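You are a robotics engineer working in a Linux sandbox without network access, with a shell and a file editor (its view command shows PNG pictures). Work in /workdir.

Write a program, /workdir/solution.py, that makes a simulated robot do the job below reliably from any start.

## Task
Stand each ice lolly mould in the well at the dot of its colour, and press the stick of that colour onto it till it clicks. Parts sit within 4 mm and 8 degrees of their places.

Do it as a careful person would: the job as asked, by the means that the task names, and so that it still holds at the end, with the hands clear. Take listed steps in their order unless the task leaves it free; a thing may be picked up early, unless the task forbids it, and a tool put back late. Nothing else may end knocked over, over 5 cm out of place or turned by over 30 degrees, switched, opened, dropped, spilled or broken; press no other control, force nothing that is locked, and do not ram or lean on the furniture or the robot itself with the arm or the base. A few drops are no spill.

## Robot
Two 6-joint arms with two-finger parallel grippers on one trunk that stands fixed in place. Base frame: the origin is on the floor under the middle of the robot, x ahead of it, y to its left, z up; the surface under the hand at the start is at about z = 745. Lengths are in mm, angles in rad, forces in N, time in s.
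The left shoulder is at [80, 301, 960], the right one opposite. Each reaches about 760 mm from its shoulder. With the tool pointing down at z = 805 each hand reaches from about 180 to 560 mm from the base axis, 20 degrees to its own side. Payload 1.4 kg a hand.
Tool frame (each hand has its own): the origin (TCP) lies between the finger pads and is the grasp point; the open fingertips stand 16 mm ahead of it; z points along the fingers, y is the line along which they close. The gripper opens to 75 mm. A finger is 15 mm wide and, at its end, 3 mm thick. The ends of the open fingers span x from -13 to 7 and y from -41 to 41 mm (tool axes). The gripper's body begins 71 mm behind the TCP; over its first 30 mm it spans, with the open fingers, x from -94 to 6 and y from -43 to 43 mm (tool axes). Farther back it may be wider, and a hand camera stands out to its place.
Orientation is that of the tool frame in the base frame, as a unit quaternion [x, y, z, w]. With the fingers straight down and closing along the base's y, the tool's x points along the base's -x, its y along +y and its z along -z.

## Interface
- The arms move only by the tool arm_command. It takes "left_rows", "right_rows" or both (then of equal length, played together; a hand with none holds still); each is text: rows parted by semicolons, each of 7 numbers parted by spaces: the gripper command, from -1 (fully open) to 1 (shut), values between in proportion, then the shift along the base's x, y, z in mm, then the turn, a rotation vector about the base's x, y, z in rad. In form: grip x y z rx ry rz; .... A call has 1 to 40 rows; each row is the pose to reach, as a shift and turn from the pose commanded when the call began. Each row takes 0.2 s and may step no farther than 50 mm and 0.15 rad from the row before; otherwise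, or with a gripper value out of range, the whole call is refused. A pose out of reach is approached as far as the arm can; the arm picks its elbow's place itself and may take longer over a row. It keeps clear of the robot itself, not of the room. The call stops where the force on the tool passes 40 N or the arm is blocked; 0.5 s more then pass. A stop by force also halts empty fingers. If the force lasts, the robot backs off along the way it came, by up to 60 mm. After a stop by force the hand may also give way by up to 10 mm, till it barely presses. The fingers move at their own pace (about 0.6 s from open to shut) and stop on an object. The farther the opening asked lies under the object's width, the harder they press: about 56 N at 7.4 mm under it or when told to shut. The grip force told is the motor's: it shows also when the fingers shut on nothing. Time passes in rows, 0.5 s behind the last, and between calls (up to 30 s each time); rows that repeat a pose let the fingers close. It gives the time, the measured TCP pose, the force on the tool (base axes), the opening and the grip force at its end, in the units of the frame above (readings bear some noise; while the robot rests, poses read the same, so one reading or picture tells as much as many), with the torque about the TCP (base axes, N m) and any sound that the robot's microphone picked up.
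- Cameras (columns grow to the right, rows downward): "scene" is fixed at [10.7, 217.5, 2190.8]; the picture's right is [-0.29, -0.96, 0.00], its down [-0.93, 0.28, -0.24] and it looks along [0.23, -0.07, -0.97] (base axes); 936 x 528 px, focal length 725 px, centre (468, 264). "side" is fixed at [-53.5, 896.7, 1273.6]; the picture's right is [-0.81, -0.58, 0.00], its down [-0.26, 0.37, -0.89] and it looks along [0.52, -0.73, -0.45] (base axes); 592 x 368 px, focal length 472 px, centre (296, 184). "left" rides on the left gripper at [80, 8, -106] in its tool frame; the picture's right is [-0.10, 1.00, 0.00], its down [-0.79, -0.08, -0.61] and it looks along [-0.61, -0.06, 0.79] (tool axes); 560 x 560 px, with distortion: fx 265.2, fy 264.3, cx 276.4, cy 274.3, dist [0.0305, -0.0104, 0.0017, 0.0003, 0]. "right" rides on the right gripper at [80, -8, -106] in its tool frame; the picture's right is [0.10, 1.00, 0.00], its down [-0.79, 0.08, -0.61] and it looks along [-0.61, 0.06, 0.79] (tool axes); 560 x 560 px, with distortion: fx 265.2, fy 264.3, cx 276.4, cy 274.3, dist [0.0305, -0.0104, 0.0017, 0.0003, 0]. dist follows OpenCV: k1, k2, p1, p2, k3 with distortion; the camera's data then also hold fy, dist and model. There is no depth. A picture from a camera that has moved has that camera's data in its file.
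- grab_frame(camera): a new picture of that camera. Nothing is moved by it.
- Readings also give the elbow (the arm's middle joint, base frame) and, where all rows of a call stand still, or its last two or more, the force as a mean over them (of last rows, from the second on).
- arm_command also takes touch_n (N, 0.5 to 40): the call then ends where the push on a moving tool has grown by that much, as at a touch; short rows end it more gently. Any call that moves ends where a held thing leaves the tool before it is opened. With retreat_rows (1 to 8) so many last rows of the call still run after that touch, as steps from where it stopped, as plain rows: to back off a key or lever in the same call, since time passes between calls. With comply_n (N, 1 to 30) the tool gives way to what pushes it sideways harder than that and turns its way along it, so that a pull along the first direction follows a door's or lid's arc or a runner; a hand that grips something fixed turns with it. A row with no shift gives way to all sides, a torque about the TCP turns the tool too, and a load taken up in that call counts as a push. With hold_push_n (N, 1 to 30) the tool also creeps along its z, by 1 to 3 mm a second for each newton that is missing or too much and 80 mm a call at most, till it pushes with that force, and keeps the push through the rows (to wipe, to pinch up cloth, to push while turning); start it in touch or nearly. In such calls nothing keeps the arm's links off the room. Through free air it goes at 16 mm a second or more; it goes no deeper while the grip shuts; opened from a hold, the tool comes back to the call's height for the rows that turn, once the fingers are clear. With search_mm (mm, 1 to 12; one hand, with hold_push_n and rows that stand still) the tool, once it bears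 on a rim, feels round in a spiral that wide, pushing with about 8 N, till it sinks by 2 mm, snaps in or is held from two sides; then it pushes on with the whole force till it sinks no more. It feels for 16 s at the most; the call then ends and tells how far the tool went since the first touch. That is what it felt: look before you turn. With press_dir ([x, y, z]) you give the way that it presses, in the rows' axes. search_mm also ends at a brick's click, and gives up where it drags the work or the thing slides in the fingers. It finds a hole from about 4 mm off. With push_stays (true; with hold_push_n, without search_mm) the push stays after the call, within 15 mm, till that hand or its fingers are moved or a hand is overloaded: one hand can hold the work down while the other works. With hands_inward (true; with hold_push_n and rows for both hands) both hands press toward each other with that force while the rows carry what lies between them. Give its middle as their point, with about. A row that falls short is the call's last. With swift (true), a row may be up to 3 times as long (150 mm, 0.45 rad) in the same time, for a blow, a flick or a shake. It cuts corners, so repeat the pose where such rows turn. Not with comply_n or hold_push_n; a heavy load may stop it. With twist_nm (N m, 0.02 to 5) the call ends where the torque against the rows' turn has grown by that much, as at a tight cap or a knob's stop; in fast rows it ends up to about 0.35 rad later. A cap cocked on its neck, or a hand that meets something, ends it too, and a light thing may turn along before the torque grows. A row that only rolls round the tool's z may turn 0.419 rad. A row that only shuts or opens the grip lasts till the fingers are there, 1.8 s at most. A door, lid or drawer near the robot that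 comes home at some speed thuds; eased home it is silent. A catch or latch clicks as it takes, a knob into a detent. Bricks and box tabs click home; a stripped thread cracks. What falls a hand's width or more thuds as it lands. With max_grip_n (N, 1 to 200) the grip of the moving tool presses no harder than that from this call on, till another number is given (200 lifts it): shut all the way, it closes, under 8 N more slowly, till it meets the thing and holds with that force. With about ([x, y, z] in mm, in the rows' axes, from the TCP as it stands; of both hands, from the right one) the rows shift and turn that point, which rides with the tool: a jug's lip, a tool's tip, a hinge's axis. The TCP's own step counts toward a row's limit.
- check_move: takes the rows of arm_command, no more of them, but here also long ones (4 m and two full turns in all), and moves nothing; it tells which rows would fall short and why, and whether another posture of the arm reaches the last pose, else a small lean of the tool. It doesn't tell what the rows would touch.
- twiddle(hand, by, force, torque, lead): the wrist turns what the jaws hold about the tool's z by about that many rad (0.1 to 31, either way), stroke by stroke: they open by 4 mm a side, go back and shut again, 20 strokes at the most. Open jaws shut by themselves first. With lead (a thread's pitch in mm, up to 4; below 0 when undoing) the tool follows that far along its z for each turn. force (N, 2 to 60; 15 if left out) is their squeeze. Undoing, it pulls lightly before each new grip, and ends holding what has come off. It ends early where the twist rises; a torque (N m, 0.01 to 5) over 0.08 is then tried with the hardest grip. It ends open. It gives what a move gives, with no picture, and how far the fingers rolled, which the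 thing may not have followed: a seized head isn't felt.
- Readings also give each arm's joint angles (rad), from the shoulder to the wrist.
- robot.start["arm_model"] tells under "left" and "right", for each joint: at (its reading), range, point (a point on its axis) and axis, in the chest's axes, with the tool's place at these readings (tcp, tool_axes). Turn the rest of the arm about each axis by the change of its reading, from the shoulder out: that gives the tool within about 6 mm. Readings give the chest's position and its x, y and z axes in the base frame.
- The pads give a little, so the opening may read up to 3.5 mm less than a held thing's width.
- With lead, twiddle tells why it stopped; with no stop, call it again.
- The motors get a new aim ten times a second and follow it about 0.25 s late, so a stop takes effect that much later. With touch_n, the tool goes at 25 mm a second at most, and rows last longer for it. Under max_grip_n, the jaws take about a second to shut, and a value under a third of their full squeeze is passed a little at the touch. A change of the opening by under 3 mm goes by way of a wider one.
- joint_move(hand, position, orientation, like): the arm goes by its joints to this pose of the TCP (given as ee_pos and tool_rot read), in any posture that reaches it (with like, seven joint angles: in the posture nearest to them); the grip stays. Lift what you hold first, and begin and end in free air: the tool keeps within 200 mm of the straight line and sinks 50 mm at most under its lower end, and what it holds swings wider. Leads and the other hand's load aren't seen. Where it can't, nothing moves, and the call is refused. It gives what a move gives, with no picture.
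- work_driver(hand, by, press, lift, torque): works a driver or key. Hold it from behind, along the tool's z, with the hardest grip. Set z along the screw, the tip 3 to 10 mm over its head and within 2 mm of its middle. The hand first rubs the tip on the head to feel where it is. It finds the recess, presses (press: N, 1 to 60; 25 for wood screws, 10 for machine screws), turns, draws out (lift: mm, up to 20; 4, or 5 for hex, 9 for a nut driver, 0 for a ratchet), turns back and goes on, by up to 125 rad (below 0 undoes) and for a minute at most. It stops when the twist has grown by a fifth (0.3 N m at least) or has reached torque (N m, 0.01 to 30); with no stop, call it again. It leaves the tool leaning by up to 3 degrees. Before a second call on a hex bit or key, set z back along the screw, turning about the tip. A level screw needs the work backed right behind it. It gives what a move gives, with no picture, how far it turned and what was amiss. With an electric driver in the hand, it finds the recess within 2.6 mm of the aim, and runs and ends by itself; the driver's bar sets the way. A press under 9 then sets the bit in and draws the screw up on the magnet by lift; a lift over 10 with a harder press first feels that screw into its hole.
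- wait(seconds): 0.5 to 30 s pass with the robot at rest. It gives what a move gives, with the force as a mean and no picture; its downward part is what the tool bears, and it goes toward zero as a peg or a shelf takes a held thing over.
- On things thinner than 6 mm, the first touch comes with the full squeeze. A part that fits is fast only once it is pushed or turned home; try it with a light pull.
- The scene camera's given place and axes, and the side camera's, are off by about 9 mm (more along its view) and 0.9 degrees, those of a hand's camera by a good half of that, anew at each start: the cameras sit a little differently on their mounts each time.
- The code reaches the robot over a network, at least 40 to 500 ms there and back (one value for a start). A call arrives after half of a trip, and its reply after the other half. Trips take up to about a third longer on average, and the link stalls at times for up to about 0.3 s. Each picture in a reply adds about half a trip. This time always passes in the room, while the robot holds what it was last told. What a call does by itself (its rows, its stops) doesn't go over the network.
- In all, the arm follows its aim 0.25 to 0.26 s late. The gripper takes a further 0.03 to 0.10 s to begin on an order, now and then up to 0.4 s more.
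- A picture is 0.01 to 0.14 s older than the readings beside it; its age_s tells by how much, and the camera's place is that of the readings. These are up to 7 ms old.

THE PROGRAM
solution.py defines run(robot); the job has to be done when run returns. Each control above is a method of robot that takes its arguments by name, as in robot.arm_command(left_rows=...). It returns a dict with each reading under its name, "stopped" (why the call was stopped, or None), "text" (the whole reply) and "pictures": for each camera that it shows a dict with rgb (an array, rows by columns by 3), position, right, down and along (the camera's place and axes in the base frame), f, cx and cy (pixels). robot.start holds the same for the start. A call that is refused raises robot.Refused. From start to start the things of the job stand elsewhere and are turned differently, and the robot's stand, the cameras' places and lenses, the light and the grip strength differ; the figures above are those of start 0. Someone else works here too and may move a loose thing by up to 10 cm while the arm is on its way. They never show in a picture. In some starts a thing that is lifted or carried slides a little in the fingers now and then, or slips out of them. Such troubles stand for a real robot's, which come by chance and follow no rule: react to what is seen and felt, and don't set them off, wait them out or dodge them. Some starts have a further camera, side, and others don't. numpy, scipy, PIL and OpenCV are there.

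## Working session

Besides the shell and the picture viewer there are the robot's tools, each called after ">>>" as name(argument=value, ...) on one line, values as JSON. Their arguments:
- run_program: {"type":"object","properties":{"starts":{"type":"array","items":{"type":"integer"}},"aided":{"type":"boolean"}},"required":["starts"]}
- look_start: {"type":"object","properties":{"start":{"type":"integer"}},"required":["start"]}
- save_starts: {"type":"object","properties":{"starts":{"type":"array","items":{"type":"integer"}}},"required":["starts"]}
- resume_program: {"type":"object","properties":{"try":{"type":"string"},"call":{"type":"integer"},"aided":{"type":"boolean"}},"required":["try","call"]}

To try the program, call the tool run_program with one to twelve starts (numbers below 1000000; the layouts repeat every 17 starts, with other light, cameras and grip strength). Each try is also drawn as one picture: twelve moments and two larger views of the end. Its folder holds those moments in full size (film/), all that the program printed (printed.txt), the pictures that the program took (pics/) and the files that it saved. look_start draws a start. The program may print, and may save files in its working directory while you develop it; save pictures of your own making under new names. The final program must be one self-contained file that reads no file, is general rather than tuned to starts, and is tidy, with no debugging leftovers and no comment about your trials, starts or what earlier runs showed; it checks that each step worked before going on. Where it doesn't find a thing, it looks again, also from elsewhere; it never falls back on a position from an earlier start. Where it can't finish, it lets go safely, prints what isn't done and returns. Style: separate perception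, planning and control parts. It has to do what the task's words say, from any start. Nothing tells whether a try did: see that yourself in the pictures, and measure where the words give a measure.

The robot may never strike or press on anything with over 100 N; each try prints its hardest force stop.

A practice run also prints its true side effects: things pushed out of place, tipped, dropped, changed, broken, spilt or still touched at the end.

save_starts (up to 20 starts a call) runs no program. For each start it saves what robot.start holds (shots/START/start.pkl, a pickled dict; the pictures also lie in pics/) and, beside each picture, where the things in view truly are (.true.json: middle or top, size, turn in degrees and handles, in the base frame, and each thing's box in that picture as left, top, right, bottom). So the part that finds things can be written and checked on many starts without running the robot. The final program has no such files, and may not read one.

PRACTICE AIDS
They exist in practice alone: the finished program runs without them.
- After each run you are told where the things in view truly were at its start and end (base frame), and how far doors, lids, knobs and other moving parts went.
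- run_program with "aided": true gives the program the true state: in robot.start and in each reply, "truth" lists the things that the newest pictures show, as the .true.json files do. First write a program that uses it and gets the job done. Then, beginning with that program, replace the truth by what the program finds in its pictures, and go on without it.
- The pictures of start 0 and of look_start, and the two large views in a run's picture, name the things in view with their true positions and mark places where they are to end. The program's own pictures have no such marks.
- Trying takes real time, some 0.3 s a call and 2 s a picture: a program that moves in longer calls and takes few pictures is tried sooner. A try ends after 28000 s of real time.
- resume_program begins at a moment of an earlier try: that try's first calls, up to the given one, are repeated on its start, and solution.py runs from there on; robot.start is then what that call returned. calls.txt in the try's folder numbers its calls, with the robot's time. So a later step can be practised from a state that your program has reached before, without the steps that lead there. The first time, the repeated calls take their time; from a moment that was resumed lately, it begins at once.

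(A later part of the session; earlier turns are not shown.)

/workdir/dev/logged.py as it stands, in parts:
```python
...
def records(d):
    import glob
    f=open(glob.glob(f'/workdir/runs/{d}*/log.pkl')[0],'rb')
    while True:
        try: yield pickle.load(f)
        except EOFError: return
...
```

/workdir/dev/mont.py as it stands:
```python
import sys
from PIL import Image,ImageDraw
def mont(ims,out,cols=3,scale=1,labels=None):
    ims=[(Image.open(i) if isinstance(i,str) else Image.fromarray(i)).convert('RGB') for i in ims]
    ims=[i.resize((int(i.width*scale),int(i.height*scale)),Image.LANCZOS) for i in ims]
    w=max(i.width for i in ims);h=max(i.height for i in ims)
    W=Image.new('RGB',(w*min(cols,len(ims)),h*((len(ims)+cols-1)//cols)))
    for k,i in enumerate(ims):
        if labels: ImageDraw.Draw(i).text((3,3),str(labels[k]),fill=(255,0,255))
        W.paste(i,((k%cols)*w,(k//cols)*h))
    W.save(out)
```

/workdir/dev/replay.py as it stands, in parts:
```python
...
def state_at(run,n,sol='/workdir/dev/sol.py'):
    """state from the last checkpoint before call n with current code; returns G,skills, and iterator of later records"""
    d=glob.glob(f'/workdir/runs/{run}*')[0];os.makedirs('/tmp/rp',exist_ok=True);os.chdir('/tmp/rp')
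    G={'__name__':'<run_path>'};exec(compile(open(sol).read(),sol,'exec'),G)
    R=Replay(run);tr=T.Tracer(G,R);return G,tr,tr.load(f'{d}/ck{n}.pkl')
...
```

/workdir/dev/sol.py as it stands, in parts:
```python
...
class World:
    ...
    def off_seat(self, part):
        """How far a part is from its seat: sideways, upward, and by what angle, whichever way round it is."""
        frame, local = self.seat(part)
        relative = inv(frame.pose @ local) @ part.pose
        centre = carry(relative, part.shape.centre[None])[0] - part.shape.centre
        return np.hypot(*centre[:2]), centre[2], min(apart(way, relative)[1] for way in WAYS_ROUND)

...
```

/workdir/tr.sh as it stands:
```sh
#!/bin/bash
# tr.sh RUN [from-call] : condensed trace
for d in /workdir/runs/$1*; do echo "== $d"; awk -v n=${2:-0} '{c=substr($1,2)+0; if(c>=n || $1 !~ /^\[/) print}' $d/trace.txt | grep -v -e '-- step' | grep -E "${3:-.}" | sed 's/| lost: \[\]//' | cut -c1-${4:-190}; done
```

View /workdir/runs/021_start2/film.png

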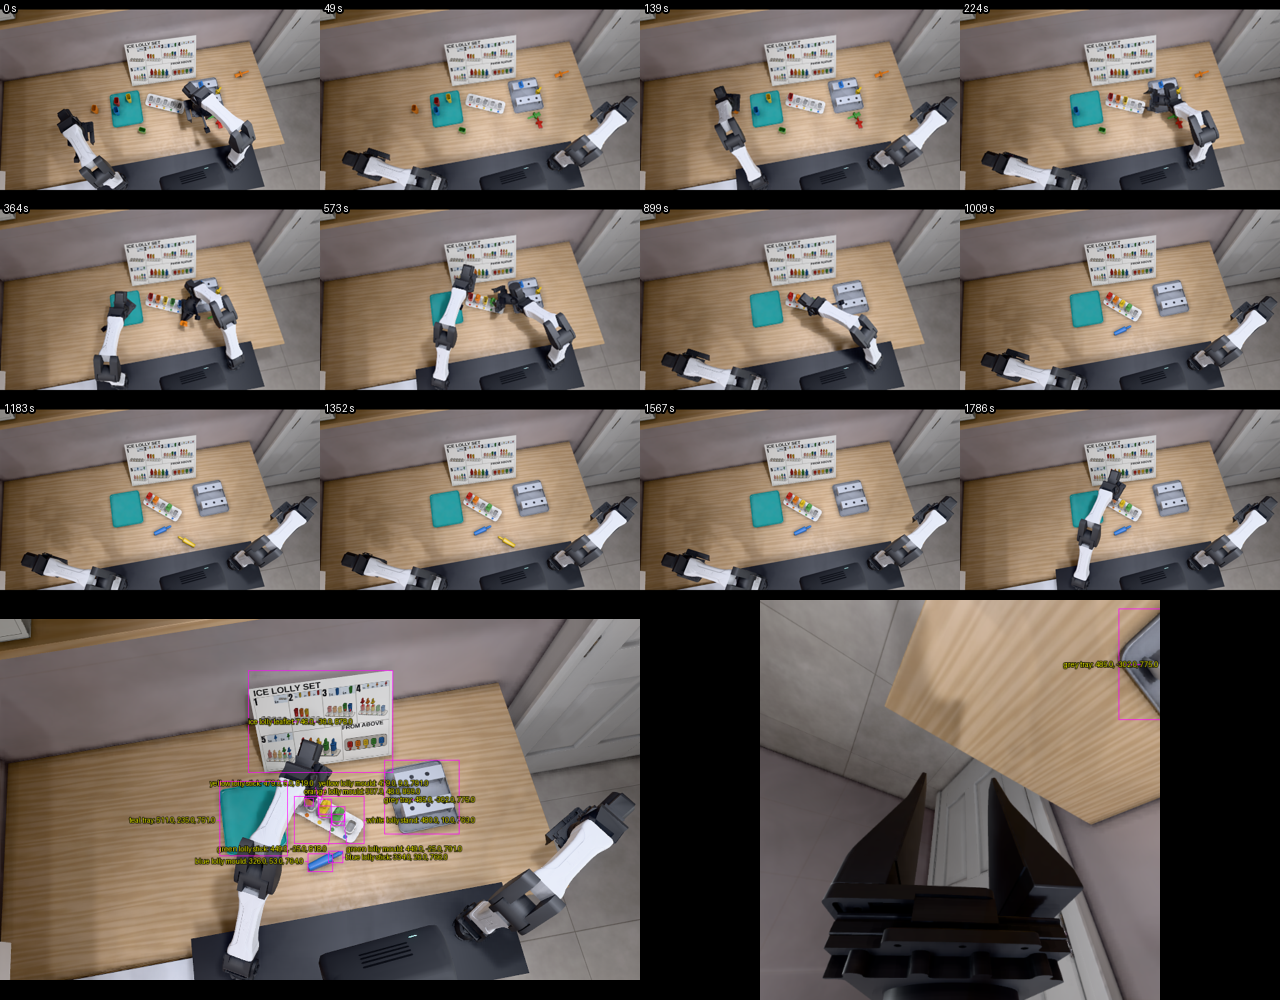

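```bash
cd /workdir; ./tr.sh 021_start2 290 . 210 | awk '{c=substr($1,2)+0; if (c<456) print}' | grep -v -e settle -e glide -e push | cut -c1-200
```

```text
== /workdir/runs/021_start2
[290 t573 r903]   look left red mould:True 1.9mm 0.2d; red stick:True 1.0mm 0.4d; relerr [ 1.4  0.  -0.6] 
[291 t573 r906]   look right red mould:True 3.3mm 0.4d; red stick:True 3.7mm 0.3d; relerr [ 0.8  0.4 -0. ] 
[293 t576 r913]   look left red mould:True 1.1mm 0.1d; red stick:True 1.1mm 0.5d; relerr [ 1.4 -0.5 -1.1] 
[294 t576 r915]   look right red mould:None 0.5mm 0.1d; red stick:True 1.9mm 0.5d; relerr [ 0.1  0.3 -0. ] 
[303 t590 r941]   !! None snap
[307 t595 r951]   look left red mould:True 2.6mm 0.4d; red stick:True 2.4mm 0.7d 
[308 t595 r953]   look right red mould:None 0.5mm 0.1d; red stick:True 0.5mm 0.6d 
[308 t595 r953]   HOME red stick [0.3 0.2 0.6] true [539.0, 71.0, 818.0] tilt 0
[308 t595 r958] PICK blue stick right h0 ah4 mis-1/1 sp17 c0.9 total 0.9 least 1.5 tooltilt 13 at [ 552. -258.  804.] tilt 1 true [561.0, -250.0, 802.0] tilt 0
[311 t612 r974]   look right blue stick:True 3.1mm 1.8d 
[311 t612 r974]   adjusted h0 ah4 mis-1/1 sp17 c0.4
[313 t615 r978]   look right blue stick:True 0.7mm 0.4d 
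[317 t620 r984]   took gap 11.1 of 10.6 F [0.6 0.7 0.2]
[319 t623 r991]   look right blue stick:True 1.3mm 0.8d 
[319 t623 r991] SEAT blue stick right tooltilt 14
[320 t626 r996]   vantage left[431.6 149.1 896.4]
[323 t633 r1009]   look right blue mould:True 1.5mm 0.2d; blue stick:True 1.7mm 0.6d; relerr [0.9 1.4 0.8] 
[324 t633 r1012]   look left blue mould:True 0.7mm 0.1d; blue stick:True 0.3mm 0.6d; relerr [1.  1.4 0.4] 
[326 t637 r1019]   look right blue mould:True 0.6mm 0.1d; blue stick:True 1.8mm 0.5d; relerr [ 1.6  0.2 -0.8] 
[327 t637 r1022]   look left blue mould:True 0.3mm 0.0d; blue stick:True 1.4mm 0.2d; relerr [0.8 0.5 0.1] 
[336 t651 r1051]   !! None snap
[340 t656 r1061]   look right blue mould:True 0.7mm 0.1d; blue stick:True 0.9mm 0.9d 
[341 t656 r1063]   look left blue mould:True 0.6mm 0.1d; blue stick:True 0.8mm 0.2d 
[341 t656 r1063]   HOME blue stick [0.5 0.4 0.9] true [461.0, -95.0, 818.0] tilt 0
[341 t656 r1090] SEARCH red mould
[345 t694 r1120]   look scene  
[346 t694 r1122]   look side  
[348 t698 r1125]   look left  
[350 t701 r1129]   look left  
[352 t704 r1134]   look left  
[354 t708 r1139]   look left  
[358 t718 r1151]   look right  
[360 t721 r1155]   look right  
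[362 t725 r1159]   look right  
[364 t729 r1165]   look right  
[365 t735 r1171]   vantage left[522.9 245.7 850.3]
[368 t745 r1180]   look left red mould:True 3.3mm 1.3d 
[368 t745 r1181]   found red mould 1.17 at [537.  64. 791.] tilt 1 true [539.0, 71.0, 791.0] tilt 0
[368 t745 r1183] PICK yellow stick right h0 ah9 mis-9/10 sp19 c11.3 total 11.8 least 1.5 tooltilt 10 at [ 495. -354.  771.] tilt 93 true [505.0, -345.0, 771.0] tilt 94
[372 t762 r1200]   look right yellow stick:True 1.8mm 0.4d 
[372 t762 r1200]   adjusted h0 ah9 mis-9/10 sp19 c1.6
[374 t764 r1204]   look right yellow stick:True 0.6mm 0.2d 
[377 t768 r1208]   look right yellow stick:True 0.4mm 0.2d 
[378 t769 r1209]   took gap 10.7 of 10.6 F [ 1.1 -1.8  2. ]
[379 t769 r1211]   look right yellow stick:True 2.4mm 2.9d 
[381 t772 r1216]   look right yellow stick:True 0.1mm 0.3d 
[381 t772 r1217] HANDOVER yellow stick from right h4 ah5 mis-0/-0 sp20 c0.5 cost 10.6
[385 t786 r1240]   look left yellow stick:True 2.8mm 0.6d 
[387 t788 r1244]   look left yellow stick:True 1.1mm 0.1d 
[389 t792 r1249]   took gap 2.5 of 3.6 F [ 0.5  0.8 -0.3]
[394 t802 r1267]   look left yellow stick:True 1.3mm 0.7d | lost: ['rack']
[396 t809 r1280]   look scene  | lost: ['rack']
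[397 t809 r1283]   look side  
[397 t809 r1284] HANDOVER yellow stick from left h0 ah5 mis0/0 sp20 c2.6 cost 6.0
[401 t822 r1302]   look right yellow stick:True 2.4mm 0.8d 
[403 t824 r1307]   look right yellow stick:True 0.5mm 0.2d 
[406 t828 r1314]   took gap 11.2 of 10.6 F [ 0.   0.  -0.5]
[410 t836 r1330]   look right yellow stick:True 1.1mm 0.8d 
[410 t836 r1330] SEAT yellow stick right tooltilt 35
[411 t841 r1339]   vantage left[489.3 261.9 900. ]
[414 t848 r1351]   look right yellow mould:True 1.6mm 0.2d; yellow stick:True 0.4mm 0.3d; relerr [0.2 1.2 0.3] 
[415 t848 r1354]   look left yellow mould:True 2.9mm 0.3d; yellow stick:True 2.3mm 0.6d; relerr [0.4 1.1 0.4] 
[417 t852 r1362]   look right yellow mould:True 0.9mm 0.1d; yellow stick:True 0.7mm 0.4d; relerr [-0.3  0.7 -0.3] 
[418 t852 r1364]   look left yellow mould:True 0.4mm 0.0d; yellow stick:True 0.8mm 0.5d; relerr [-0.9  0.8 -0.3] 
[426 t865 r1387]   !! None snap
[430 t870 r1395]   look right yellow mould:True 1.1mm 0.1d; yellow stick:True 1.3mm 1.2d 
[431 t870 r1397]   look left yellow mould:True 0.5mm 0.0d; yellow stick:True 0.6mm 0.2d 
[431 t870 r1397]   HOME yellow stick [0.3 0.5 0.9] true [500.0, -12.0, 818.0] tilt 0
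[431 t870 r1400] PICK blue stick right h0 ah4 mis-2/-1 sp16 c0.4 total 1.4 least 1.5 tooltilt 23 at [ 456. -102.  820.] tilt 2 true [461.0, -95.0, 818.0] tilt 0
[435 t882 r1409]   look right blue stick:True 1.4mm 0.7d 
[435 t882 r1410]   adjusted h0 ah4 mis-2/-1 sp16 c0.4
[437 t885 r1413]   look right blue stick:True 1.4mm 0.6d 
[439 t888 r1416]   took gap 11.3 of 10.6 F [-1.8 -0.7  2.8]
[441 t892 r1422] PICK blue stick right h0 ah5 mis-5/10 sp19 c1.1 total 2.2 least 1.5 tooltilt 27 at [ 456. -101.  820.] tilt 2 true [461.0, -95.0, 818.0] tilt 0
[444 t902 r1430]   look right blue stick:True 0.4mm 0.9d 
[444 t902 r1430]   adjusted h0 ah5 mis-5/10 sp19 c1.1
[446 t904 r1433]   look right blue stick:True 1.7mm 0.6d 
[448 t908 r1437]   took gap 11.2 of 10.6 F [-1.5 -0.1  3.3]
[448 t908 r1437] LAY blue stick at [332.   -7.3 766.5]
[450 t913 r1452]   look right blue stick:True 0.4mm 2.6d 
[455 t920 r1463]   look right blue stick:True 10.2mm 8.4d 
[455 t920 r1468] PICK blue mould right h1 ah3 mis2/0 sp17 c2.5 total 2.5 least 1.5 tooltilt 12 at [ 460. -104.  790.] tilt 2 true [326.0, 53.0, 764.0] tilt 87
  File "/workdir/dev/tracer.py", line 129, in drive
    try: job.run()
         ~~~~~~~^^
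  File "solution.py", line 2415, in run
    self.skills.park(hand)
    ~~~~~~~~~~~~~~~~^^^^^^
  File "solution.py", line 2041, in park
    self.travel(hand, PARKED[hand])
    ~~~~~~~~~~~^^^^^^^^^^^^^^^^^^^^
  File "solution.py", line 2032, in travel
    raise Trouble(f"the {hand} arm has no free way")
<run_path>.Trouble: the left arm has no free way
```

```bash
cd /workdir; cat dev/rel.py ovz.py ov.py dev/dbg.py; cat src/d_belief.py
```

```text
"""rel.py RUN n.. : belief vs truth for the focus things after a look"""
import sys
sys.path.insert(0,'/workdir/dev')
import numpy as np,sol
from replay import look_state
from logged import records
np.set_printoptions(precision=1,suppress=True,linewidth=200)
run=sys.argv[1];ns=[int(x) for x in sys.argv[2:]]
T={}
for n,(name,k,r) in enumerate(records(run)):
    if n in ns: T[n]={t['name']:t for t in r.get('truth') or []}
    if n>=max(ns): break
for n in ns:
    w,v,focus=look_state(run,n);seen=w.observe(v,focus)
    print(n,v.camera,'cam',v.pose[:3,3],'look',v.pose[:3,2].round(2))
    for t in focus:
        tt=[x for nm,x in T[n].items() if t.kind in nm and (not t.colour or t.colour in nm) and 'tray' not in nm and 'rack' not in nm]
        c=sol.carry(t.pose,np.array([[0,0,-9. if t.kind=='stick' else 36 if t.kind=='mould' else 18]]))[0]
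        print('  ',t,seen[t],c,'z',t.pose[:3,2].round(3)*100,'yaw %.1f'%np.degrees(np.arctan2(t.pose[1,0],t.pose[0,0])),[{k:x for k,x in x.items() if k not in('box','name','size')} for x in tt[:1]])
    if len(focus)==2:
        C=focus[1].covariance_from(focus[0]);print('   rel sd',np.sqrt(np.diag(C))[:3],np.degrees(np.sqrt(np.diag(C))[3:]))
"""ovz.py RUN n:thing .. : zoomed raw+overlay around a thing (e.g. 260:gs)"""
import sys
sys.path.insert(0,'/workdir/dev')
import numpy as np,cv2,sol
from replay import look_state
from mont import mont
ims=[]
for a in sys.argv[2:]:
    n,c=a.split(':');w,v,focus=look_state(sys.argv[1],n)
    t=[t for t in w.parts+w.fixtures if (t.colour and t.colour[0]+t.kind[0]==c) or t.kind==c][0]
    info=[]
    ag=w.agrees
    def agrees(view,th,fit,cov):
        r=ag(view,th,fit,cov)
        if th is t:
            m=sol.to_vector(sol.inv(th.pose)@fit.pose);info.append('n%d s%.2f m%.0f f%.2f'%(fit.count,fit.support,m@np.linalg.solve(cov,m),w.overlap(view,th,fit.pose).filled if th.colour else 0))
        return r
    w.agrees=agrees;seen=w.observe(v,focus)
    px=v.project(sol.carry(t.pose,t.shape.corners))[0];mid=(px.min(0)+px.max(0))/2;half=max(np.ptp(px,axis=0).max()*.7,35);z=210/half
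    M=np.array([[z,0,210-z*mid[0]],[0,z,210-z*mid[1]]]);im=cv2.warpAffine((255*(v.rgb/255.)**.8).astype(np.uint8),M,(420,420),flags=cv2.INTER_CUBIC)
    for p in sol.Edges(v,t.shape,t.pose,t.colour,w.bodies(t)).pixels: cv2.circle(im,tuple(((p*z+M[:,2])*8).astype(int)),8,(255,255,255),-1,cv2.LINE_AA,3)
    o=w.overlap(v,t,t.pose) if t.colour else None
    for k,s in enumerate([f'{n} {v.camera} {t} {seen.get(t)} exp%.2f'%w.exposed(v,t)]+info+(['hit%.0f miss%.0f'%(o.hit,o.miss)] if o else [])): cv2.putText(im,s,(3,15+16*k),0,.5,(255,0,255),2)
    ims.append(im)
mont(ims,'/workdir/v/a.png',4)
import sys,glob
sys.path.insert(0,'/workdir/dev')
from mont import mont
from PIL import Image
import numpy as np
d=glob.glob(f'/workdir/runs/{sys.argv[1]}*')[0];a=sys.argv[2:];crop=True
if a and a[0]=='full': crop=False;a=a[1:]
ims=[]
for n in a:
    im=np.array(Image.open(f'{d}/ov/{int(n):04d}.jpg'))
    if crop and im.shape[0]==840: top=im[:28,:560].copy();im=im[130:690,140:700].copy();im[:28]=top
    ims.append(im)
mont(ims,'/workdir/v/a.png',3 if crop else 2)
from viz import *
from replay import look_state
def dbg(run,n):
    w,view,focus=look_state(run,n)
    ag=World.agrees
    def agrees(s,v,t,fit,cov):
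        r=ag(s,v,t,fit,cov);miss=to_vector(inv(t.pose)@fit.pose)
        print('  ',t,r,'count',fit.count,'sup %.2f'%fit.support,'mah %.1f'%(miss@np.linalg.solve(cov,miss)),'miss',miss*[1,1,1,57,57,57],'sd',np.sqrt(np.diag(cov))*[1,1,1,57,57,57],'filled %.2f'%s.overlap(v,t,fit.pose).filled if t.colour else '','exp %.2f'%s.exposed(v,t));return r
    World.agrees=agrees
    print({str(k):v for k,v in w.observe(view,focus).items()});World.agrees=ag
    return w,view,focus
if __name__=='__main__':
    for n in sys.argv[2:]: dbg(sys.argv[1],n)
# ======================================================================================
# Perception: one Kalman filter for the arms' errors, the cameras and the things
# ======================================================================================


class Belief:
    """The joint covariance of the errors of all frames."""

    def __init__(self):
        self.frames, self.P = [], np.zeros((0, 0))

    def add(self, frame, covariance):
        self.frames.append(frame)
        self.P = block_diag(self.P, covariance)
        return slice(len(self.P) - len(covariance), len(self.P))

    def fuse(self, slopes, information, pull):
        """Takes in a measurement of slopes @ errors, given as information matrix and vector."""
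        shared = self.P @ slopes.T
        gain = shared @ np.linalg.inv(np.eye(len(pull)) + information @ slopes @ shared)
        self.P -= gain @ information @ shared.T
        self.P = (self.P + self.P.T) / 2
        correction = gain @ pull
        for frame in self.frames:
            frame.correct(correction[frame.slot])


class Frame:
    """A pose that is known only roughly, in the base frame or in a parent frame."""

    def __init__(self, belief, local, covariance, parent=None):
        self.belief, self.local, self.parent = belief, local, parent
        self.slot = belief.add(self, covariance)

    @property
    def pose(self):
        return self.parent.pose @ self.local if self.parent else self.local

    def slopes(self):
        """The error of the pose, in its own frame, for each error in the belief."""
        J = adjoint(inv(self.local)) @ self.parent.slopes() if self.parent else np.zeros((6, len(self.belief.P)))
        J[:, self.slot] += np.eye(6)
        return J

    def slopes_from(self, other):
        return self.slopes() - adjoint(inv(self.pose) @ other.pose) @ other.slopes()

    def covariance_from(self, other):
        J = self.slopes_from(other)
        return J @ self.belief.P @ J.T

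    def correct(self, change):
        self.local = self.local @ from_vector(change)

    def loosen(self, covariance):
        self.belief.P[self.slot, self.slot] += covariance

    def reset(self, local, covariance, parent=None):
        """Forgets what was known of this frame."""
        self.local, self.parent = local, parent
        self.belief.P[self.slot] = self.belief.P[:, self.slot] = 0
        self.loosen(covariance)

    def attach(self, parent):
        """Gives the frame another parent, or none, and keeps it where it is."""
        J = self.slopes_from(parent) if parent else self.slopes()
        self.local, self.parent = inv(parent.pose) @ self.pose if parent else self.pose, parent
        P = self.belief.P
        P[self.slot] = J @ P
        P[:, self.slot] = P @ J.T


class Tool(Frame):
    """A hand's true pose: each joint is off its reading by a lasting offset and some passing play."""

    OFFSET = np.array([0.03, 0.03, 0.03, 0.04, 0.03, 0.03])
    PLAY = np.array([0.0012, 0.001, 0.001, 0.002, 0.002, 0.002])

    def __init__(self, belief, hand):
        self.belief, self.hand, self.parent = belief, hand, None
        self.errors, self.reading, self.gap = np.zeros(12), np.zeros(6), OPEN
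        self.slot = belief.add(self, np.diag(np.concatenate([self.OFFSET, self.PLAY]) ** 2))

    @property
    def offsets(self):
        return self.errors[:6] + self.errors[6:]

    @property
    def joints(self):
        return self.reading + self.offsets

    @property
    def pose(self):
        return forward(self.hand, self.joints)

    def slopes(self):
        J = np.zeros((6, len(self.belief.P)))
        J[:, self.slot] = np.tile(tool_jacobian(self.hand, self.joints), 2)
        return J

    def correct(self, change):
        self.errors += change

    def read(self, reading, gap):
        """Takes in new readings; the farther a joint has turned, the less of its play is kept."""
        turned = np.abs(reading - self.reading)
        keep = np.concatenate([np.ones(6), np.exp(-turned / 0.1)])
        self.reading, self.gap, self.errors = reading, gap, self.errors * keep
        self.belief.P[self.slot] *= keep[:, None]
        self.belief.P[:, self.slot] *= keep
        self.loosen(np.diag(np.concatenate([0.0005 ** 2 * turned, self.PLAY ** 2 * (1.01 - keep[6:] ** 2)])))


class Thing(Frame):
    """Something on the table. It is found once it has a pose, and sure while the pictures agree with it."""

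    def __init__(self, belief, kind, colour=None):
        super().__init__(belief, np.eye(4), spread(1, 1))
        self.kind, self.colour, self.shape = kind, colour, SHAPES[kind]
        self.found = self.sure = self.home = self.clicked = False
        self.width = 0.0

    def __str__(self):
        return f"{self.colour} {self.kind}" if self.colour else self.kind

    @property
    def centre(self):
        return carry(self.pose, self.shape.centre[None])[0]
```

```bash
cd /workdir; export OMP_NUM_THREADS=1 OPENBLAS_NUM_THREADS=1; cat dev/replay.py dev/logged.py; cat > dev/moves.py <<'E'
"""moves.py RUN: when things moved (truth)"""
import sys,glob
sys.path.insert(0,'/workdir/dev')
import numpy as np
from logged import records
last={}
for n,(name,k,r) in enumerate(records(sys.argv[1])):
    for t in r.get('truth') or []:
        nm=t['name'];c=np.array(t['centre'])
        if name=='grab_frame':
            if nm in last and (np.linalg.norm(c-last[nm][1])>float(sys.argv[2]) or abs((t['yaw']-last[nm][2]+180)%360-180)>6) and (len(sys.argv)<4 or any(x in nm for x in sys.argv[3:])): print(last[nm][0],'->',n,nm,last[nm][1],last[nm][2],c,t['yaw'],t['tilt'])
            last[nm]=(n,c,t['yaw'])
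E
python3 dev/moves.py 021_start2 2 tray stand leaflet
```

```text
"""replay.py RUN [own] : runs the run's own solution.py (or current one) on the log; exposes G (globals), tr"""
import sys,glob,os,traceback
sys.path.insert(0,'/workdir/dev')
from logged import *
import tracer as T
def replay(run,own=False,upto=None):
    d=glob.glob(f'/workdir/runs/{run}*')[0];os.makedirs('/tmp/rp',exist_ok=True);os.chdir('/tmp/rp')
    G={'__name__':'<run_path>'};p=d+'/solution.py' if own else '/workdir/solution.py';exec(compile(open(p).read(),p,'exec'),G)
    R=Replay(run);R.upto=upto;keep=[];ini=T.Tracer.__init__
    def init(s,*a,**k): ini(s,*a,**k);keep.append(s)
    T.Tracer.__init__=init
    try: G['run'](R)
    except End as e: print('END',e)
    except Exception: traceback.print_exc(limit=-2)
    return G,keep[0]
def state_at(run,n,sol='/workdir/dev/sol.py'):
    """state from the last checkpoint before call n with current code; returns G,skills, and iterator of later records"""
    d=glob.glob(f'/workdir/runs/{run}*')[0];os.makedirs('/tmp/rp',exist_ok=True);os.chdir('/tmp/rp')
    G={'__name__':'<run_path>'};exec(compile(open(sol).read(),sol,'exec'),G)
    R=Replay(run);tr=T.Tracer(G,R);return G,tr,tr.load(f'{d}/ck{n}.pkl')
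def look_state(run,n):
    """(G, world, view, focus) just before the observe of call n, with the current dev/sol.py"""
    import sol
    d=glob.glob(f'/workdir/runs/{run}*')[0] if run!='rp' else '/tmp/rp'
    tr=T.Tracer.__new__(T.Tracer);tr.G=sol.__dict__;tr.robot=None
    return tr.load(f'{d}/st/{n}.pkl' if str(n).isdigit() else f'{d}/{n}.pkl')
import pickle,time,cv2,numpy as np
def pack(r):
    r=dict(r)
    if r.get('pictures'): r['pictures']={k:{**p,'rgb':cv2.imencode('.png',p['rgb'],[16,1])[1]} for k,p in r['pictures'].items()}
    return r
def unpack(r):
    r=dict(r)
    if r.get('pictures'): r['pictures']={k:{**p,'rgb':cv2.imdecode(p['rgb'],1)} for k,p in r['pictures'].items()}
    return r
class Logged:
    def __init__(s,robot):
        s.r=robot;s.start=robot.start;s.Refused=robot.Refused;s.f=open('log.pkl','wb');s.n=0;s.truth={t['name']:t for t in robot.start.get('truth') or []};s.last=None;pickle.dump(('start',{},pack(s.start)),s.f)
    def __getattr__(s,name):
        def call(**k):
            r=getattr(s.r,name)(**k);s.n+=1;pickle.dump((name,k,pack(r)),s.f);s.f.flush();s.truth.update({t['name']:t for t in r.get('truth') or []});s.last=r;return r
        return call
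def records(d):
    import glob
    f=open(glob.glob(f'/workdir/runs/{d}*/log.pkl')[0],'rb')
    while True:
        try: yield pickle.load(f)
        except EOFError: return
class End(Exception): pass
class Replay:
    class Refused(Exception): pass
    def __init__(s,d): s.it=records(d);s.start=unpack(next(s.it)[2]);s.n=0
    def __getattr__(s,name):
        def call(**k):
            try: n,k0,r=next(s.it)
            except StopIteration: raise End('end of log')
            s.n+=1
            if n!=name: raise End(f'diverged at {s.n}: {n} vs {name}')
            return unpack(r)
        return call
379 -> 381 grey tray [ 511. -275.  775.] -90.0 [ 510. -284.  808.] -86.0 14
381 -> 394 grey tray [ 510. -284.  808.] -86.0 [ 485. -302.  775.] -88.0 0
446 -> 450 white lolly stand [500. -12. 763.] -115.0 [480.   9. 763.] -131.0 0
```

```bash
cd /workdir; export OMP_NUM_THREADS=1 OPENBLAS_NUM_THREADS=1; python3 ov.py 021_start2 372 377 379 381; cat dev/rd.py; python3 dev/rd.py 021_start2 376 383
```

```text
import sys
sys.path.insert(0,'/workdir/dev')
from logged import records
run,a,b=sys.argv[1],int(sys.argv[2]),int(sys.argv[3])
for n,(name,k,r) in enumerate(records(run)):
    if a<=n<=b and name=='arm_command':
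        h='left' if 'left_rows' in k else 'right';rows=k[h+'_rows'].split(';')
        print(n,h,len(rows),'last',' '.join('%.2f'%float(x) for x in rows[-1].split()),'| pos',r[h+'_ee_pos'],'F',r[h+'_ft_force'],'T',r[h+'_torque'],'gap',r[h+'_finger_gap'],r.get('stopped'),r.get('heard') or '')
    if n>b: break
376 right 6 last 0.22 -2.38 5.64 -28.18 0.04 0.02 -0.01 | pos [529.9, -378.9, 785.5] F [-1.0, 0.4, 1.1] T [-0.02, -0.04, 0.0] gap 29.5 None 
378 right 1 last 1.00 0.00 0.00 0.00 0.00 0.00 0.00 | pos [530.0, -379.8, 785.2] F [1.1, -1.8, 2.0] T [-0.01, 0.04, -0.04] gap 10.7 None 
380 right 10 last 1.00 1.60 -6.70 87.52 -0.02 -0.02 -0.00 | pos [531.5, -384.3, 847.9] F [-1.5, 0.2, -2.9] T [-0.2, -0.14, -0.02] gap 10.7 None 
382 right 22 last 1.00 36.28 327.89 209.85 -0.14 -1.56 1.17 | pos [570.4, -55.9, 1068.6] F [2.1, -0.4, 0.5] T [0.01, 0.05, -0.01] gap 10.7 None 
383 right 11 last 1.00 -193.11 140.01 -88.76 -0.06 -0.42 0.74 | pos [378.0, 85.7, 982.4] F [0.3, 0.9, -0.8] T [0.0, -0.05, -0.02] gap 10.7 None 
```

View /workdir/v/a.png

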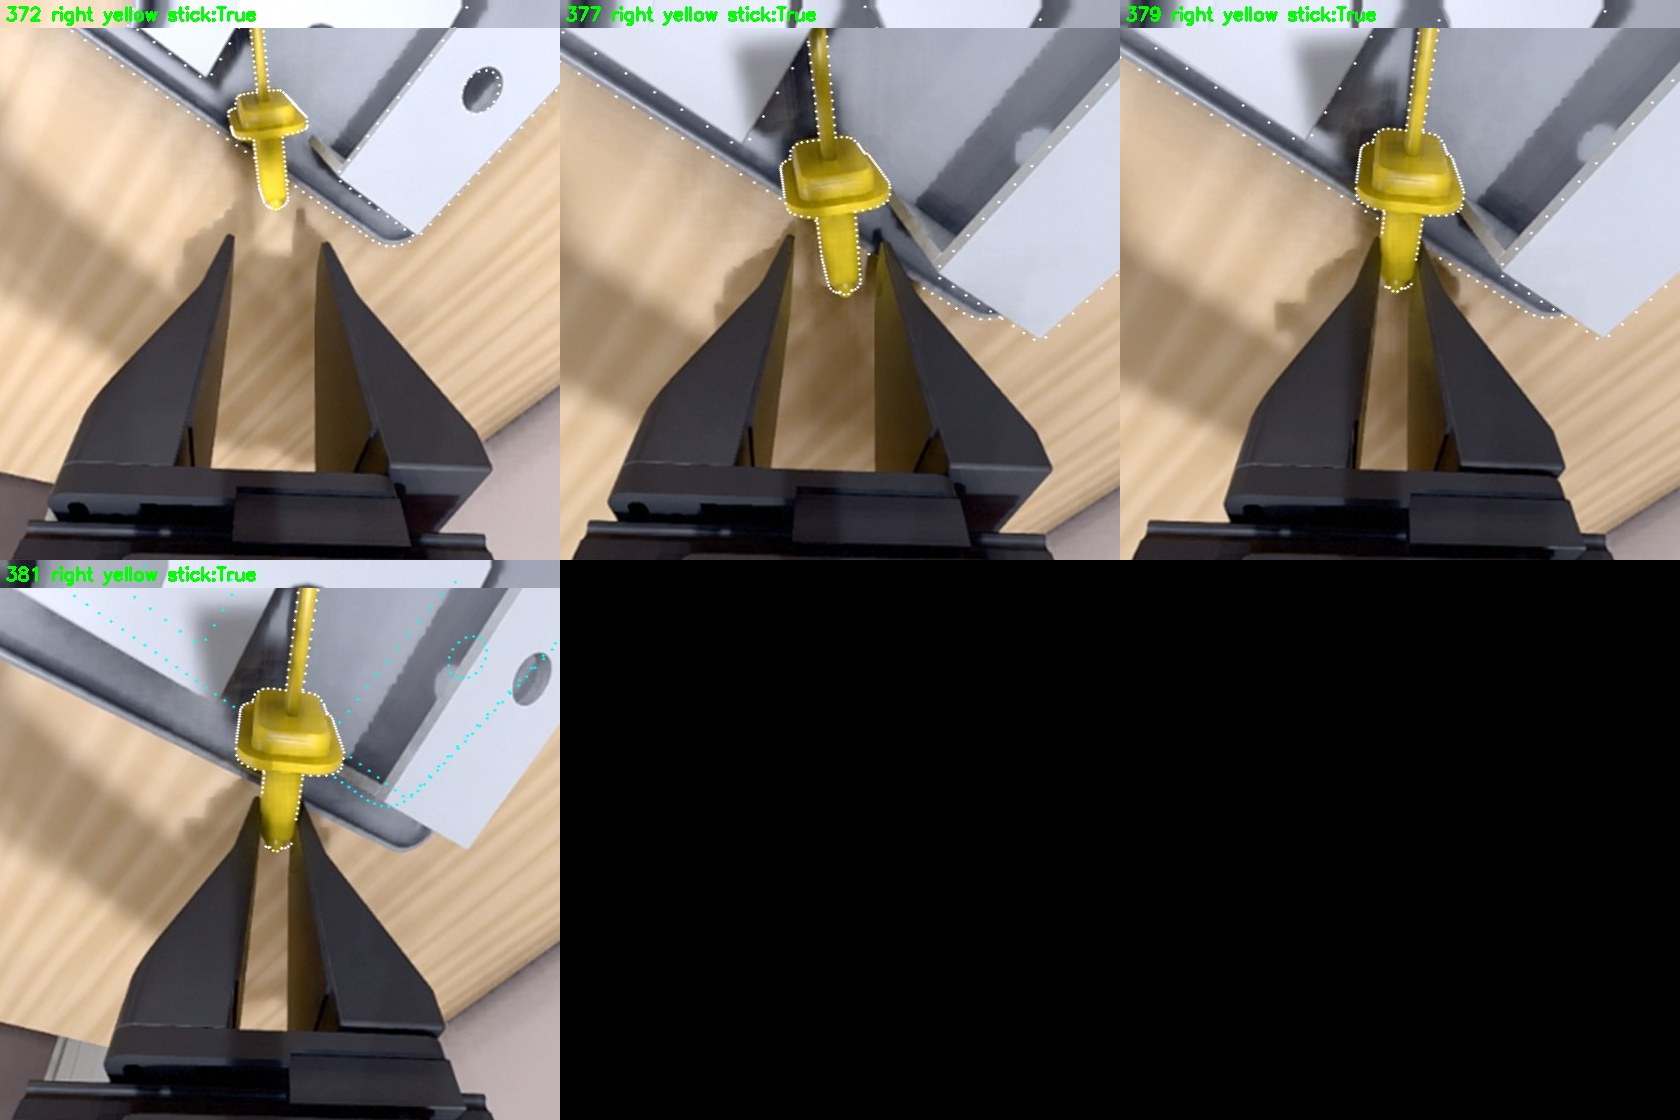

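```bash
cd /workdir; export OMP_NUM_THREADS=1 OPENBLAS_NUM_THREADS=1; cat > /tmp/a.py <<'E'
import sys
sys.path.insert(0,'/workdir/dev')
from replay import *
import numpy as np
np.set_printoptions(precision=1,suppress=True,linewidth=200)
for n in (211,258,308,341,368,397,431):
    G,tr,job=state_at('021_start2',n);w=job.world
    print(n)
    for p in w.parts: 
        if p.home or w.off_seat(p)[0]<10: print('   ',p,p.home,p.sure,p.clicked,np.array(w.off_seat(p))*(1,1,57),'parent',p.parent, G['to_vector'](p.local@G['turn'](2,np.pi*(p.local[0,0]<0)))[3:]*57)
E
python3 /tmp/a.py; python3 dev/dbg.py 021_start2 381
```

```text
211
    red mould True True False [1.2 0.1 1.3] parent stand [-0.5  0.1  1.2]
    orange mould True True False [0.5 0.1 1.1] parent stand [-0.4 -0.3  1. ]
    yellow mould True True False [0.4 0.1 0.9] parent stand [-0.2 -0.2  0.9]
    green mould True True False [0.6 0.3 1.9] parent stand [-0.2 -0.2 -1.9]
    blue mould True True False [0.9 0.4 0.8] parent stand [-0.2 -0.1  0.8]
    orange stick True True True [0.2 0.3 0.2] parent orange mould [-0.2  0.  -0.1]
258
    red mould True True False [1.2 0.1 1.3] parent stand [-0.4  0.1  1.3]
    orange mould True True False [0.4 0.2 1.2] parent stand [-0.4 -0.3  1.1]
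    yellow mould True True False [0.4 0.1 1. ] parent stand [-0.2 -0.2  1. ]
    green mould True True False [0.5 0.3 1.9] parent stand [-0.2 -0.1 -1.9]
    blue mould True True False [1.  0.4 0.7] parent stand [-0.  -0.   0.7]
    orange stick True True True [0.4 0.7 0.5] parent orange mould [ 0.4 -0.2 -0. ]
    green stick True True True [0.3 0.2 0.9] parent green mould [ 0.5 -0.4 -0.6]
308
    red mould True True False [1.1 0.1 1.4] parent stand [-0.4  0.1  1.3]
    orange mould True True False [0.4 0.1 1.1] parent stand [-0.4 -0.3  1. ]
    yellow mould True True False [0.4 0.2 0.9] parent stand [-0.1 -0.2  0.9]
    green mould True True False [0.6 0.2 2. ] parent stand [-0.1 -0.1 -2. ]
    blue mould True True False [0.9 0.4 0.7] parent stand [ 0.  -0.1  0.6]
    red stick True True True [0.3 0.2 0.6] parent red mould [0.3 0.4 0.3]
    orange stick True True True [0.4 0.6 0.3] parent orange mould [ 0.2 -0.2  0.1]
    green stick True True True [0.1 0.4 1.1] parent green mould [-0.3  0.2 -1.1]
341
    red mould True True False [ 4.3 -2.   3.1] parent stand [-1.6 -2.5 -0.8]
    orange mould True True False [0.4 0.1 1. ] parent stand [-0.4 -0.3  0.9]
    yellow mould True True False [0.3 0.2 0.9] parent stand [-0.1 -0.2  0.9]
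    green mould True True False [0.6 0.2 1.9] parent stand [-0.1 -0.1 -1.9]
    blue mould True True False [0.8 0.4 0.7] parent stand [-0.1 -0.1  0.7]
    red stick True True True [ 0.4 -0.1  0.6] parent red mould [0.1 0.4 0.3]
    orange stick True True True [0.5 0.5 0.4] parent orange mould [ 0.3 -0.1 -0.3]
    green stick True True True [0.3 0.4 1.3] parent green mould [-0.   0.  -1.3]
    blue stick True True True [0.5 0.4 0.9] parent blue mould [ 0.9 -0.3 -0.1]
368
    red mould False True False [0.7 0.4 2.2] parent None [ 0.6 -0.2 65.8]
    orange mould True True False [0.4 0.6 0.7] parent stand [-0.5 -0.3  0.4]
    yellow mould True True False [0.4 0.2 0.9] parent stand [-0.1 -0.2  0.9]
    green mould True True False [0.6 0.3 1.9] parent stand [-0.  -0.2 -1.9]
    blue mould True True False [0.8 0.4 0.7] parent stand [-0.1 -0.1  0.7]
    red stick True True True [ 0.4 -0.2  0.5] parent red mould [0.  0.2 0.5]
    orange stick True True True [0.4 0.5 0.4] parent orange mould [ 0.3 -0.  -0.2]
    green stick True True True [0.4 0.3 1.1] parent green mould [ 0.1 -0.1 -1.1]
    blue stick True True True [0.6 0.6 0.5] parent blue mould [ 0.3  0.  -0.5]
   rack False count 196 sup 0.04 mah 5.1 miss [-1.3 -1.6 -2.1 -0.2 -0.  -0. ] sd [1.2 1.3 1.3 0.4 0.4 0.4]  exp 0.54
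   rack False count 204 sup 0.09 mah 18.8 miss [11.9  5.7 -0.9 -0.4  0.3 -7.8] sd [4.2 4.2 1.3 0.4 0.4 3. ]  exp 0.54
   yellow stick True count 137 sup 0.76 mah 0.3 miss [-0.1  0.  -0.1  0.3  0.1 -0.2] sd [0.4 1.8 0.8 1.  0.5 0.7] filled 0.97 exp 0.95
{'stand': None, 'tray': None, 'rack': None, 'leaflet': None, 'red mould': None, 'orange mould': None, 'yellow mould': None, 'green mould': None, 'blue mould': None, 'red stick': None, 'orange stick': None, 'green stick': None, 'blue stick': None, 'yellow stick': True}Traceback (most recent call last):
  File "/tmp/a.py", line 7, in <module>
    G,tr,job=state_at('021_start2',n);w=job.world
             ~~~~~~~~^^^^^^^^^^^^^^^^
  File "/workdir/dev/replay.py", line 20, in state_at
    R=Replay(run);tr=T.Tracer(G,R);return G,tr,tr.load(f'{d}/ck{n}.pkl')
                                               ~~~~~~~^^^^^^^^^^^^^^^^^^
  File "/workdir/dev/tracer.py", line 27, in load
    return U(open(path,'rb')).load()
             ~~~~^^^^^^^^^^^
FileNotFoundError: [Errno 2] No such file or directory: '/workdir/runs/021_start2/ck397.pkl'
```

```bash
cd /workdir; export OMP_NUM_THREADS=1 OPENBLAS_NUM_THREADS=1; for s in 0 9 10; do echo == $s; python3 dev/moves.py 021_start$s 2 tray 'lolly stand' leaflet; done; ./tr.sh 021_start9 0 'PICK|TROUBLE|SURVEY|SEARCH|found|HANDOVER|LAY|EXAM|lost: \[.+\]|None [0-9].*mm.*None [0-9]|END' 200 ; ./tr.sh 021_start0 0 'SURVEY|TROUBLE|SEARCH|lost: \[.+\]|END'; ./tr.sh 021_start10 0 'SURVEY|TROUBLE|SEARCH|lost: \[.+\]|END'
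```

```text
== 0
== 9
== 10
221 -> 223 grey tray [ 511. -125.  775.] -90.0 [ 512. -128.  775.] -91.0 0
362 -> 364 grey tray [ 511. -128.  775.] -91.0 [ 512. -132.  775.] -92.0 0
== /workdir/runs/021_start9
[22 t56 r108] SURVEY rm1.15 om0.92 ym1.17 gm1.04 bm1.10 rs1.21 os1.19 ys1.20 gs1.15 bs0.71[]
[22 t56 r118] PICK red mould left h0 ah8 mis34/6 sp32 c6.1 total 7.1 least 1.5 tooltilt 52 at [709. 504. 781.] tilt 1 true [731.0, 484.0, 781.0] tilt 0
[36 t110 r165] TROUBLE the fingers don't get round the red mould
[36 t110 r165] SEARCH red mould
[45 t130 r189]   found red mould 1.12 at [709. 505. 781.] tilt 1 true [731.0, 484.0, 781.0] tilt 0
[45 t130 r189] SEARCH orange mould
[53 t150 r210]   found orange mould 1.09 at [409. 523. 786.] tilt 1 true [432.0, 510.0, 785.0] tilt 0
[53 t150 r212] PICK orange mould left h0 ah4 mis0/1 sp17 c0.5 total 1.4 least 1.5 tooltilt 9 at [409. 523. 786.] tilt 1 true [432.0, 510.0, 785.0] tilt 0
[80 t207 r288] PICK yellow mould left h0 ah3 mis0/0 sp16 c0.6 total 1.5 least 1.5 tooltilt 12 at [515. 419. 785.] tilt 0 true [534.0, 405.0, 785.0] tilt 0
[108 t267 r367] PICK green mould left h0 ah7 mis0/0 sp16 c0.6 total 1.5 least 1.5 tooltilt 11 at [425. 394. 785.] tilt 1 true [444.0, 382.0, 785.0] tilt 0
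[136 t327 r442] PICK blue mould left h0 ah7 mis1/-1 sp15 c0.6 total 1.5 least 1.5 tooltilt 12 at [390. 447. 786.] tilt 1 true [412.0, 437.0, 785.0] tilt 0
[165 t387 r510] PICK red mould left h1 ah5 mis-17/-3 sp22 c8.5 total 9.7 least 1.5 tooltilt 49 at [711. 504. 778.] tilt 1 true [731.0, 484.0, 781.0] tilt 0
[201 t457 r607] PICK red stick left h0 ah6 mis4/0 sp15 c1.2 total 1.5 least 1.5 tooltilt 20 at [455. -66. 803.] tilt 1 true [461.0, -75.0, 802.0] tilt 0
[231 t526 r740] PICK orange stick right h5 ah11 mis-1/2 sp12 c7.0 total 7.6 least 1.5 tooltilt 41 at [ 597. -164.  763.] tilt 104 true [601.0, -178.0, 762.0] tilt 106
[245 t554 r777] LAY orange stick at [324.4 114.4 760.6]
[251 t568 r802] PICK orange stick right h5 ah6 mis-0/-0 sp16 c5.7 total 6.6 least 1.5 tooltilt 28 at [329. 119. 761.] tilt 100 true [340.0, 109.0, 762.0] tilt 106
[268 t594 r836] HANDOVER orange stick from right h0 ah4 mis-0/0 sp20 c0.7 cost 4.1
[302 t664 r971] PICK yellow stick right h5 ah3 mis1/-0 sp16 c5.7 total 6.7 least 1.5 tooltilt 10 at [231. -63. 762.] tilt 108 true [239.0, -67.0, 762.0] tilt 106
[315 t693 r1006] HANDOVER yellow stick from right h0 ah4 mis-0/0 sp20 c0.7 cost 4.0
[349 t763 r1139] SEARCH blue stick
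[360 t801 r1180]   found blue stick 1.22 at [597. -77. 764.] tilt 107 true [604.0, -89.0, 766.0] tilt 106
[360 t801 r1184] PICK blue stick right h5 ah6 mis-5/-2 sp16 c6.0 total 7.0 least 1.5 tooltilt 32 at [597. -77. 764.] tilt 107 true [604.0, -89.0, 766.0] tilt 106
[364 t822 r1205] TROUBLE the blue stick isn't seen where it was expected
[364 t822 r1207] SEARCH blue stick
[373 t851 r1240]   found blue stick 1.23 at [595. -76. 765.] tilt 106 true [604.0, -89.0, 766.0] tilt 106
[373 t851 r1244] PICK blue stick right h5 ah7 mis-4/-2 sp15 c6.0 total 6.8 least 1.5 tooltilt 33 at [595. -76. 765.] tilt 106 true [604.0, -89.0, 766.0] tilt 106
[375 t860 r1255] TROUBLE the blue stick isn't seen where it was expected
[375 t860 r1257] SEARCH blue stick
[384 t892 r1297]   found blue stick 1.17 at [598. -75. 767.] tilt 107 true [604.0, -89.0, 766.0] tilt 106
[384 t892 r1301] PICK blue stick right h5 ah6 mis-5/0 sp14 c6.0 total 6.6 least 1.5 tooltilt 33 at [598. -75. 767.] tilt 107 true [604.0, -89.0, 766.0] tilt 106
[399 t936 r1358] HANDOVER blue stick from right h0 ah4 mis-0/0 sp20 c0.7 cost 4.2
[432 t1004 r1464] PICK green stick left h3 ah11 mis19/-4 sp21 c12.3 total 13.1 least 1.5 tooltilt 34 at [487.  19. 771.] tilt 109 true [497.0, 9.0, 772.0] tilt 108
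[452 t1046 r1513] HANDOVER green stick from left h4 ah7 mis0/-0 sp20 c1.2 cost 9.2
[464 t1076 r1560] EXAMINE green stick
[465 t1076 r1562] HANDOVER green stick from right h0 ah4 mis-0/0 sp20 c0.7 cost 4.1
[504 t1172 r1725] END cpu 152.449285396 []
== /workdir/runs/021_start0
[22 t55 r107] SURVEY rm1.15 om1.02 ym1.23 gm1.11 bm1.05 rs1.15 os1.20 ys1.14 gs1.18 bs1.18[]
[53 t138 r219] SEARCH orange mould
[394 t857 r1305] END cpu 110.009591493 []
== /workdir/runs/021_start10
[22 t60 r116] SURVEY rm1.09 om1.22 ym1.18 gm1.08 bm1.02 rs1.14 os1.20 ys1.11 gs1.19 bs1.19[]
[130 t335 r458] SEARCH blue mould
[388 t936 r1408] END cpu 109.633564624 []
```

```bash
cd /workdir; export OMP_NUM_THREADS=1 OPENBLAS_NUM_THREADS=1; ./tr.sh 021_start9 22 . 200 | awk '{c=substr($1,2)+0; if (c<37 || (c>=165 && c<182)) print}'; python3 dev/rd.py 021_start9 26 36;  python3 ovz.py 021_start9 364:bs 375:bs 387:bs 26:rm 29:rm 31:rm 464:gs 2>&1 | tail -3
```

```text
== /workdir/runs/021_start9
[22 t56 r108] SURVEY rm1.15 om0.92 ym1.17 gm1.04 bm1.10 rs1.21 os1.19 ys1.20 gs1.15 bs0.71[]
[22 t56 r118] PICK red mould left h0 ah8 mis34/6 sp32 c6.1 total 7.1 least 1.5 tooltilt 52 at [709. 504. 781.] tilt 1 true [731.0, 484.0, 781.0] tilt 0
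[24 t90 r145]   look left red mould:True 5.9mm 4.3d 
[24 t90 r145]   adjusted h0 ah8 mis29/3 sp32 c4.1
[26 t94 r149]   look left red mould:True 0.8mm 1.6d 
[29 t99 r154]   settle 6.5->3.0 in 3
[31 t101 r157]   look left red mould:True 1.7mm 0.8d 
[35 t107 r162]   settle 2.0->10.7 in 4
[36 t110 r165] TROUBLE the fingers don't get round the red mould
[36 t110 r165] SEARCH red mould
[165 t387 r508]   look right stand:True 0.4mm 0.1d; blue mould:True 0.5mm 0.2d 
[165 t387 r508]   HOME blue mould [0.2 0.4 0.3] true [493.0, 93.0, 791.0] tilt 0
[165 t387 r510] PICK red mould left h1 ah5 mis-17/-3 sp22 c8.5 total 9.7 least 1.5 tooltilt 49 at [711. 504. 778.] tilt 1 true [731.0, 484.0, 781.0] tilt 0
[169 t403 r520]   look left red mould:True 1.7mm 0.2d 
[169 t403 r520]   adjusted h1 ah5 mis-12/-1 sp23 c2.0
[171 t406 r524]   look left red mould:True 0.5mm 0.3d 
[174 t411 r527]   settle 5.6->2.4 in 3
[176 t413 r530]   look left red mould:True 1.1mm 0.6d 
[180 t419 r534]   settle 3.4->3.1 in 4
[181 t421 r535]   took gap 39.8 of 41.0 F [-0.1 -0.6 -0.5]
27 left 3 last -0.57 -2.70 -2.95 -2.30 0.00 -0.02 0.01 | pos [702.1, 470.9, 820.8] F [1.0, -0.1, 0.1] T [-0.03, 0.04, 0.0] gap 59.3 None 
28 left 3 last -0.57 12.04 1.47 12.80 0.01 -0.05 -0.00 | pos [715.2, 473.2, 842.2] F [-2.6, 0.2, -0.7] T [-0.03, -0.01, 0.01] gap 59.3 None 
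29 left 3 last -0.57 -6.39 -3.36 -10.10 -0.02 0.03 -0.02 | pos [711.1, 471.3, 831.7] F [1.9, -0.1, 0.5] T [-0.05, 0.0, -0.03] gap 59.3 None 
30 left 6 last -0.57 12.06 17.84 -16.55 0.00 0.04 0.02 | pos [723.9, 486.5, 821.7] F [-4.3, -0.3, 0.0] T [0.0, -0.04, 0.04] gap 59.3 None 
32 left 3 last -0.57 3.16 -4.08 4.95 -0.01 -0.03 0.01 | pos [725.6, 484.1, 822.3] F [0.9, 0.3, -0.6] T [0.0, 0.01, -0.03] gap 59.3 None 
33 left 3 last -0.57 -1.48 0.58 -4.31 0.01 0.01 0.01 | pos [721.8, 483.9, 809.2] F [1.7, -0.2, 0.4] T [0.0, 0.0, 0.01] gap 59.3 None 
34 left 3 last -0.57 1.57 0.55 7.61 0.01 0.01 0.01 | pos [727.0, 485.4, 829.1] F [0.4, 1.0, 0.4] T [-0.03, -0.02, -0.05] gap 59.3 None 
35 left 3 last -0.57 -0.13 -1.97 -3.68 -0.02 -0.01 -0.02 | pos [722.3, 482.8, 810.7] F [1.3, -0.2, 0.0] T [-0.03, 0.02, -0.02] gap 59.3 None 
36 left 8 last -0.57 -30.84 -38.62 29.83 0.00 0.00 0.00 | pos [691.6, 445.9, 836.6] F [2.3, -0.3, 0.0] T [0.06, 0.02, -0.03] gap 59.3 None 
    return U(open(path,'rb')).load()
             ~~~~^^^^^^^^^^^
FileNotFoundError: [Errno 2] No such file or directory: '/workdir/runs/021_start9/st/29.pkl'
```

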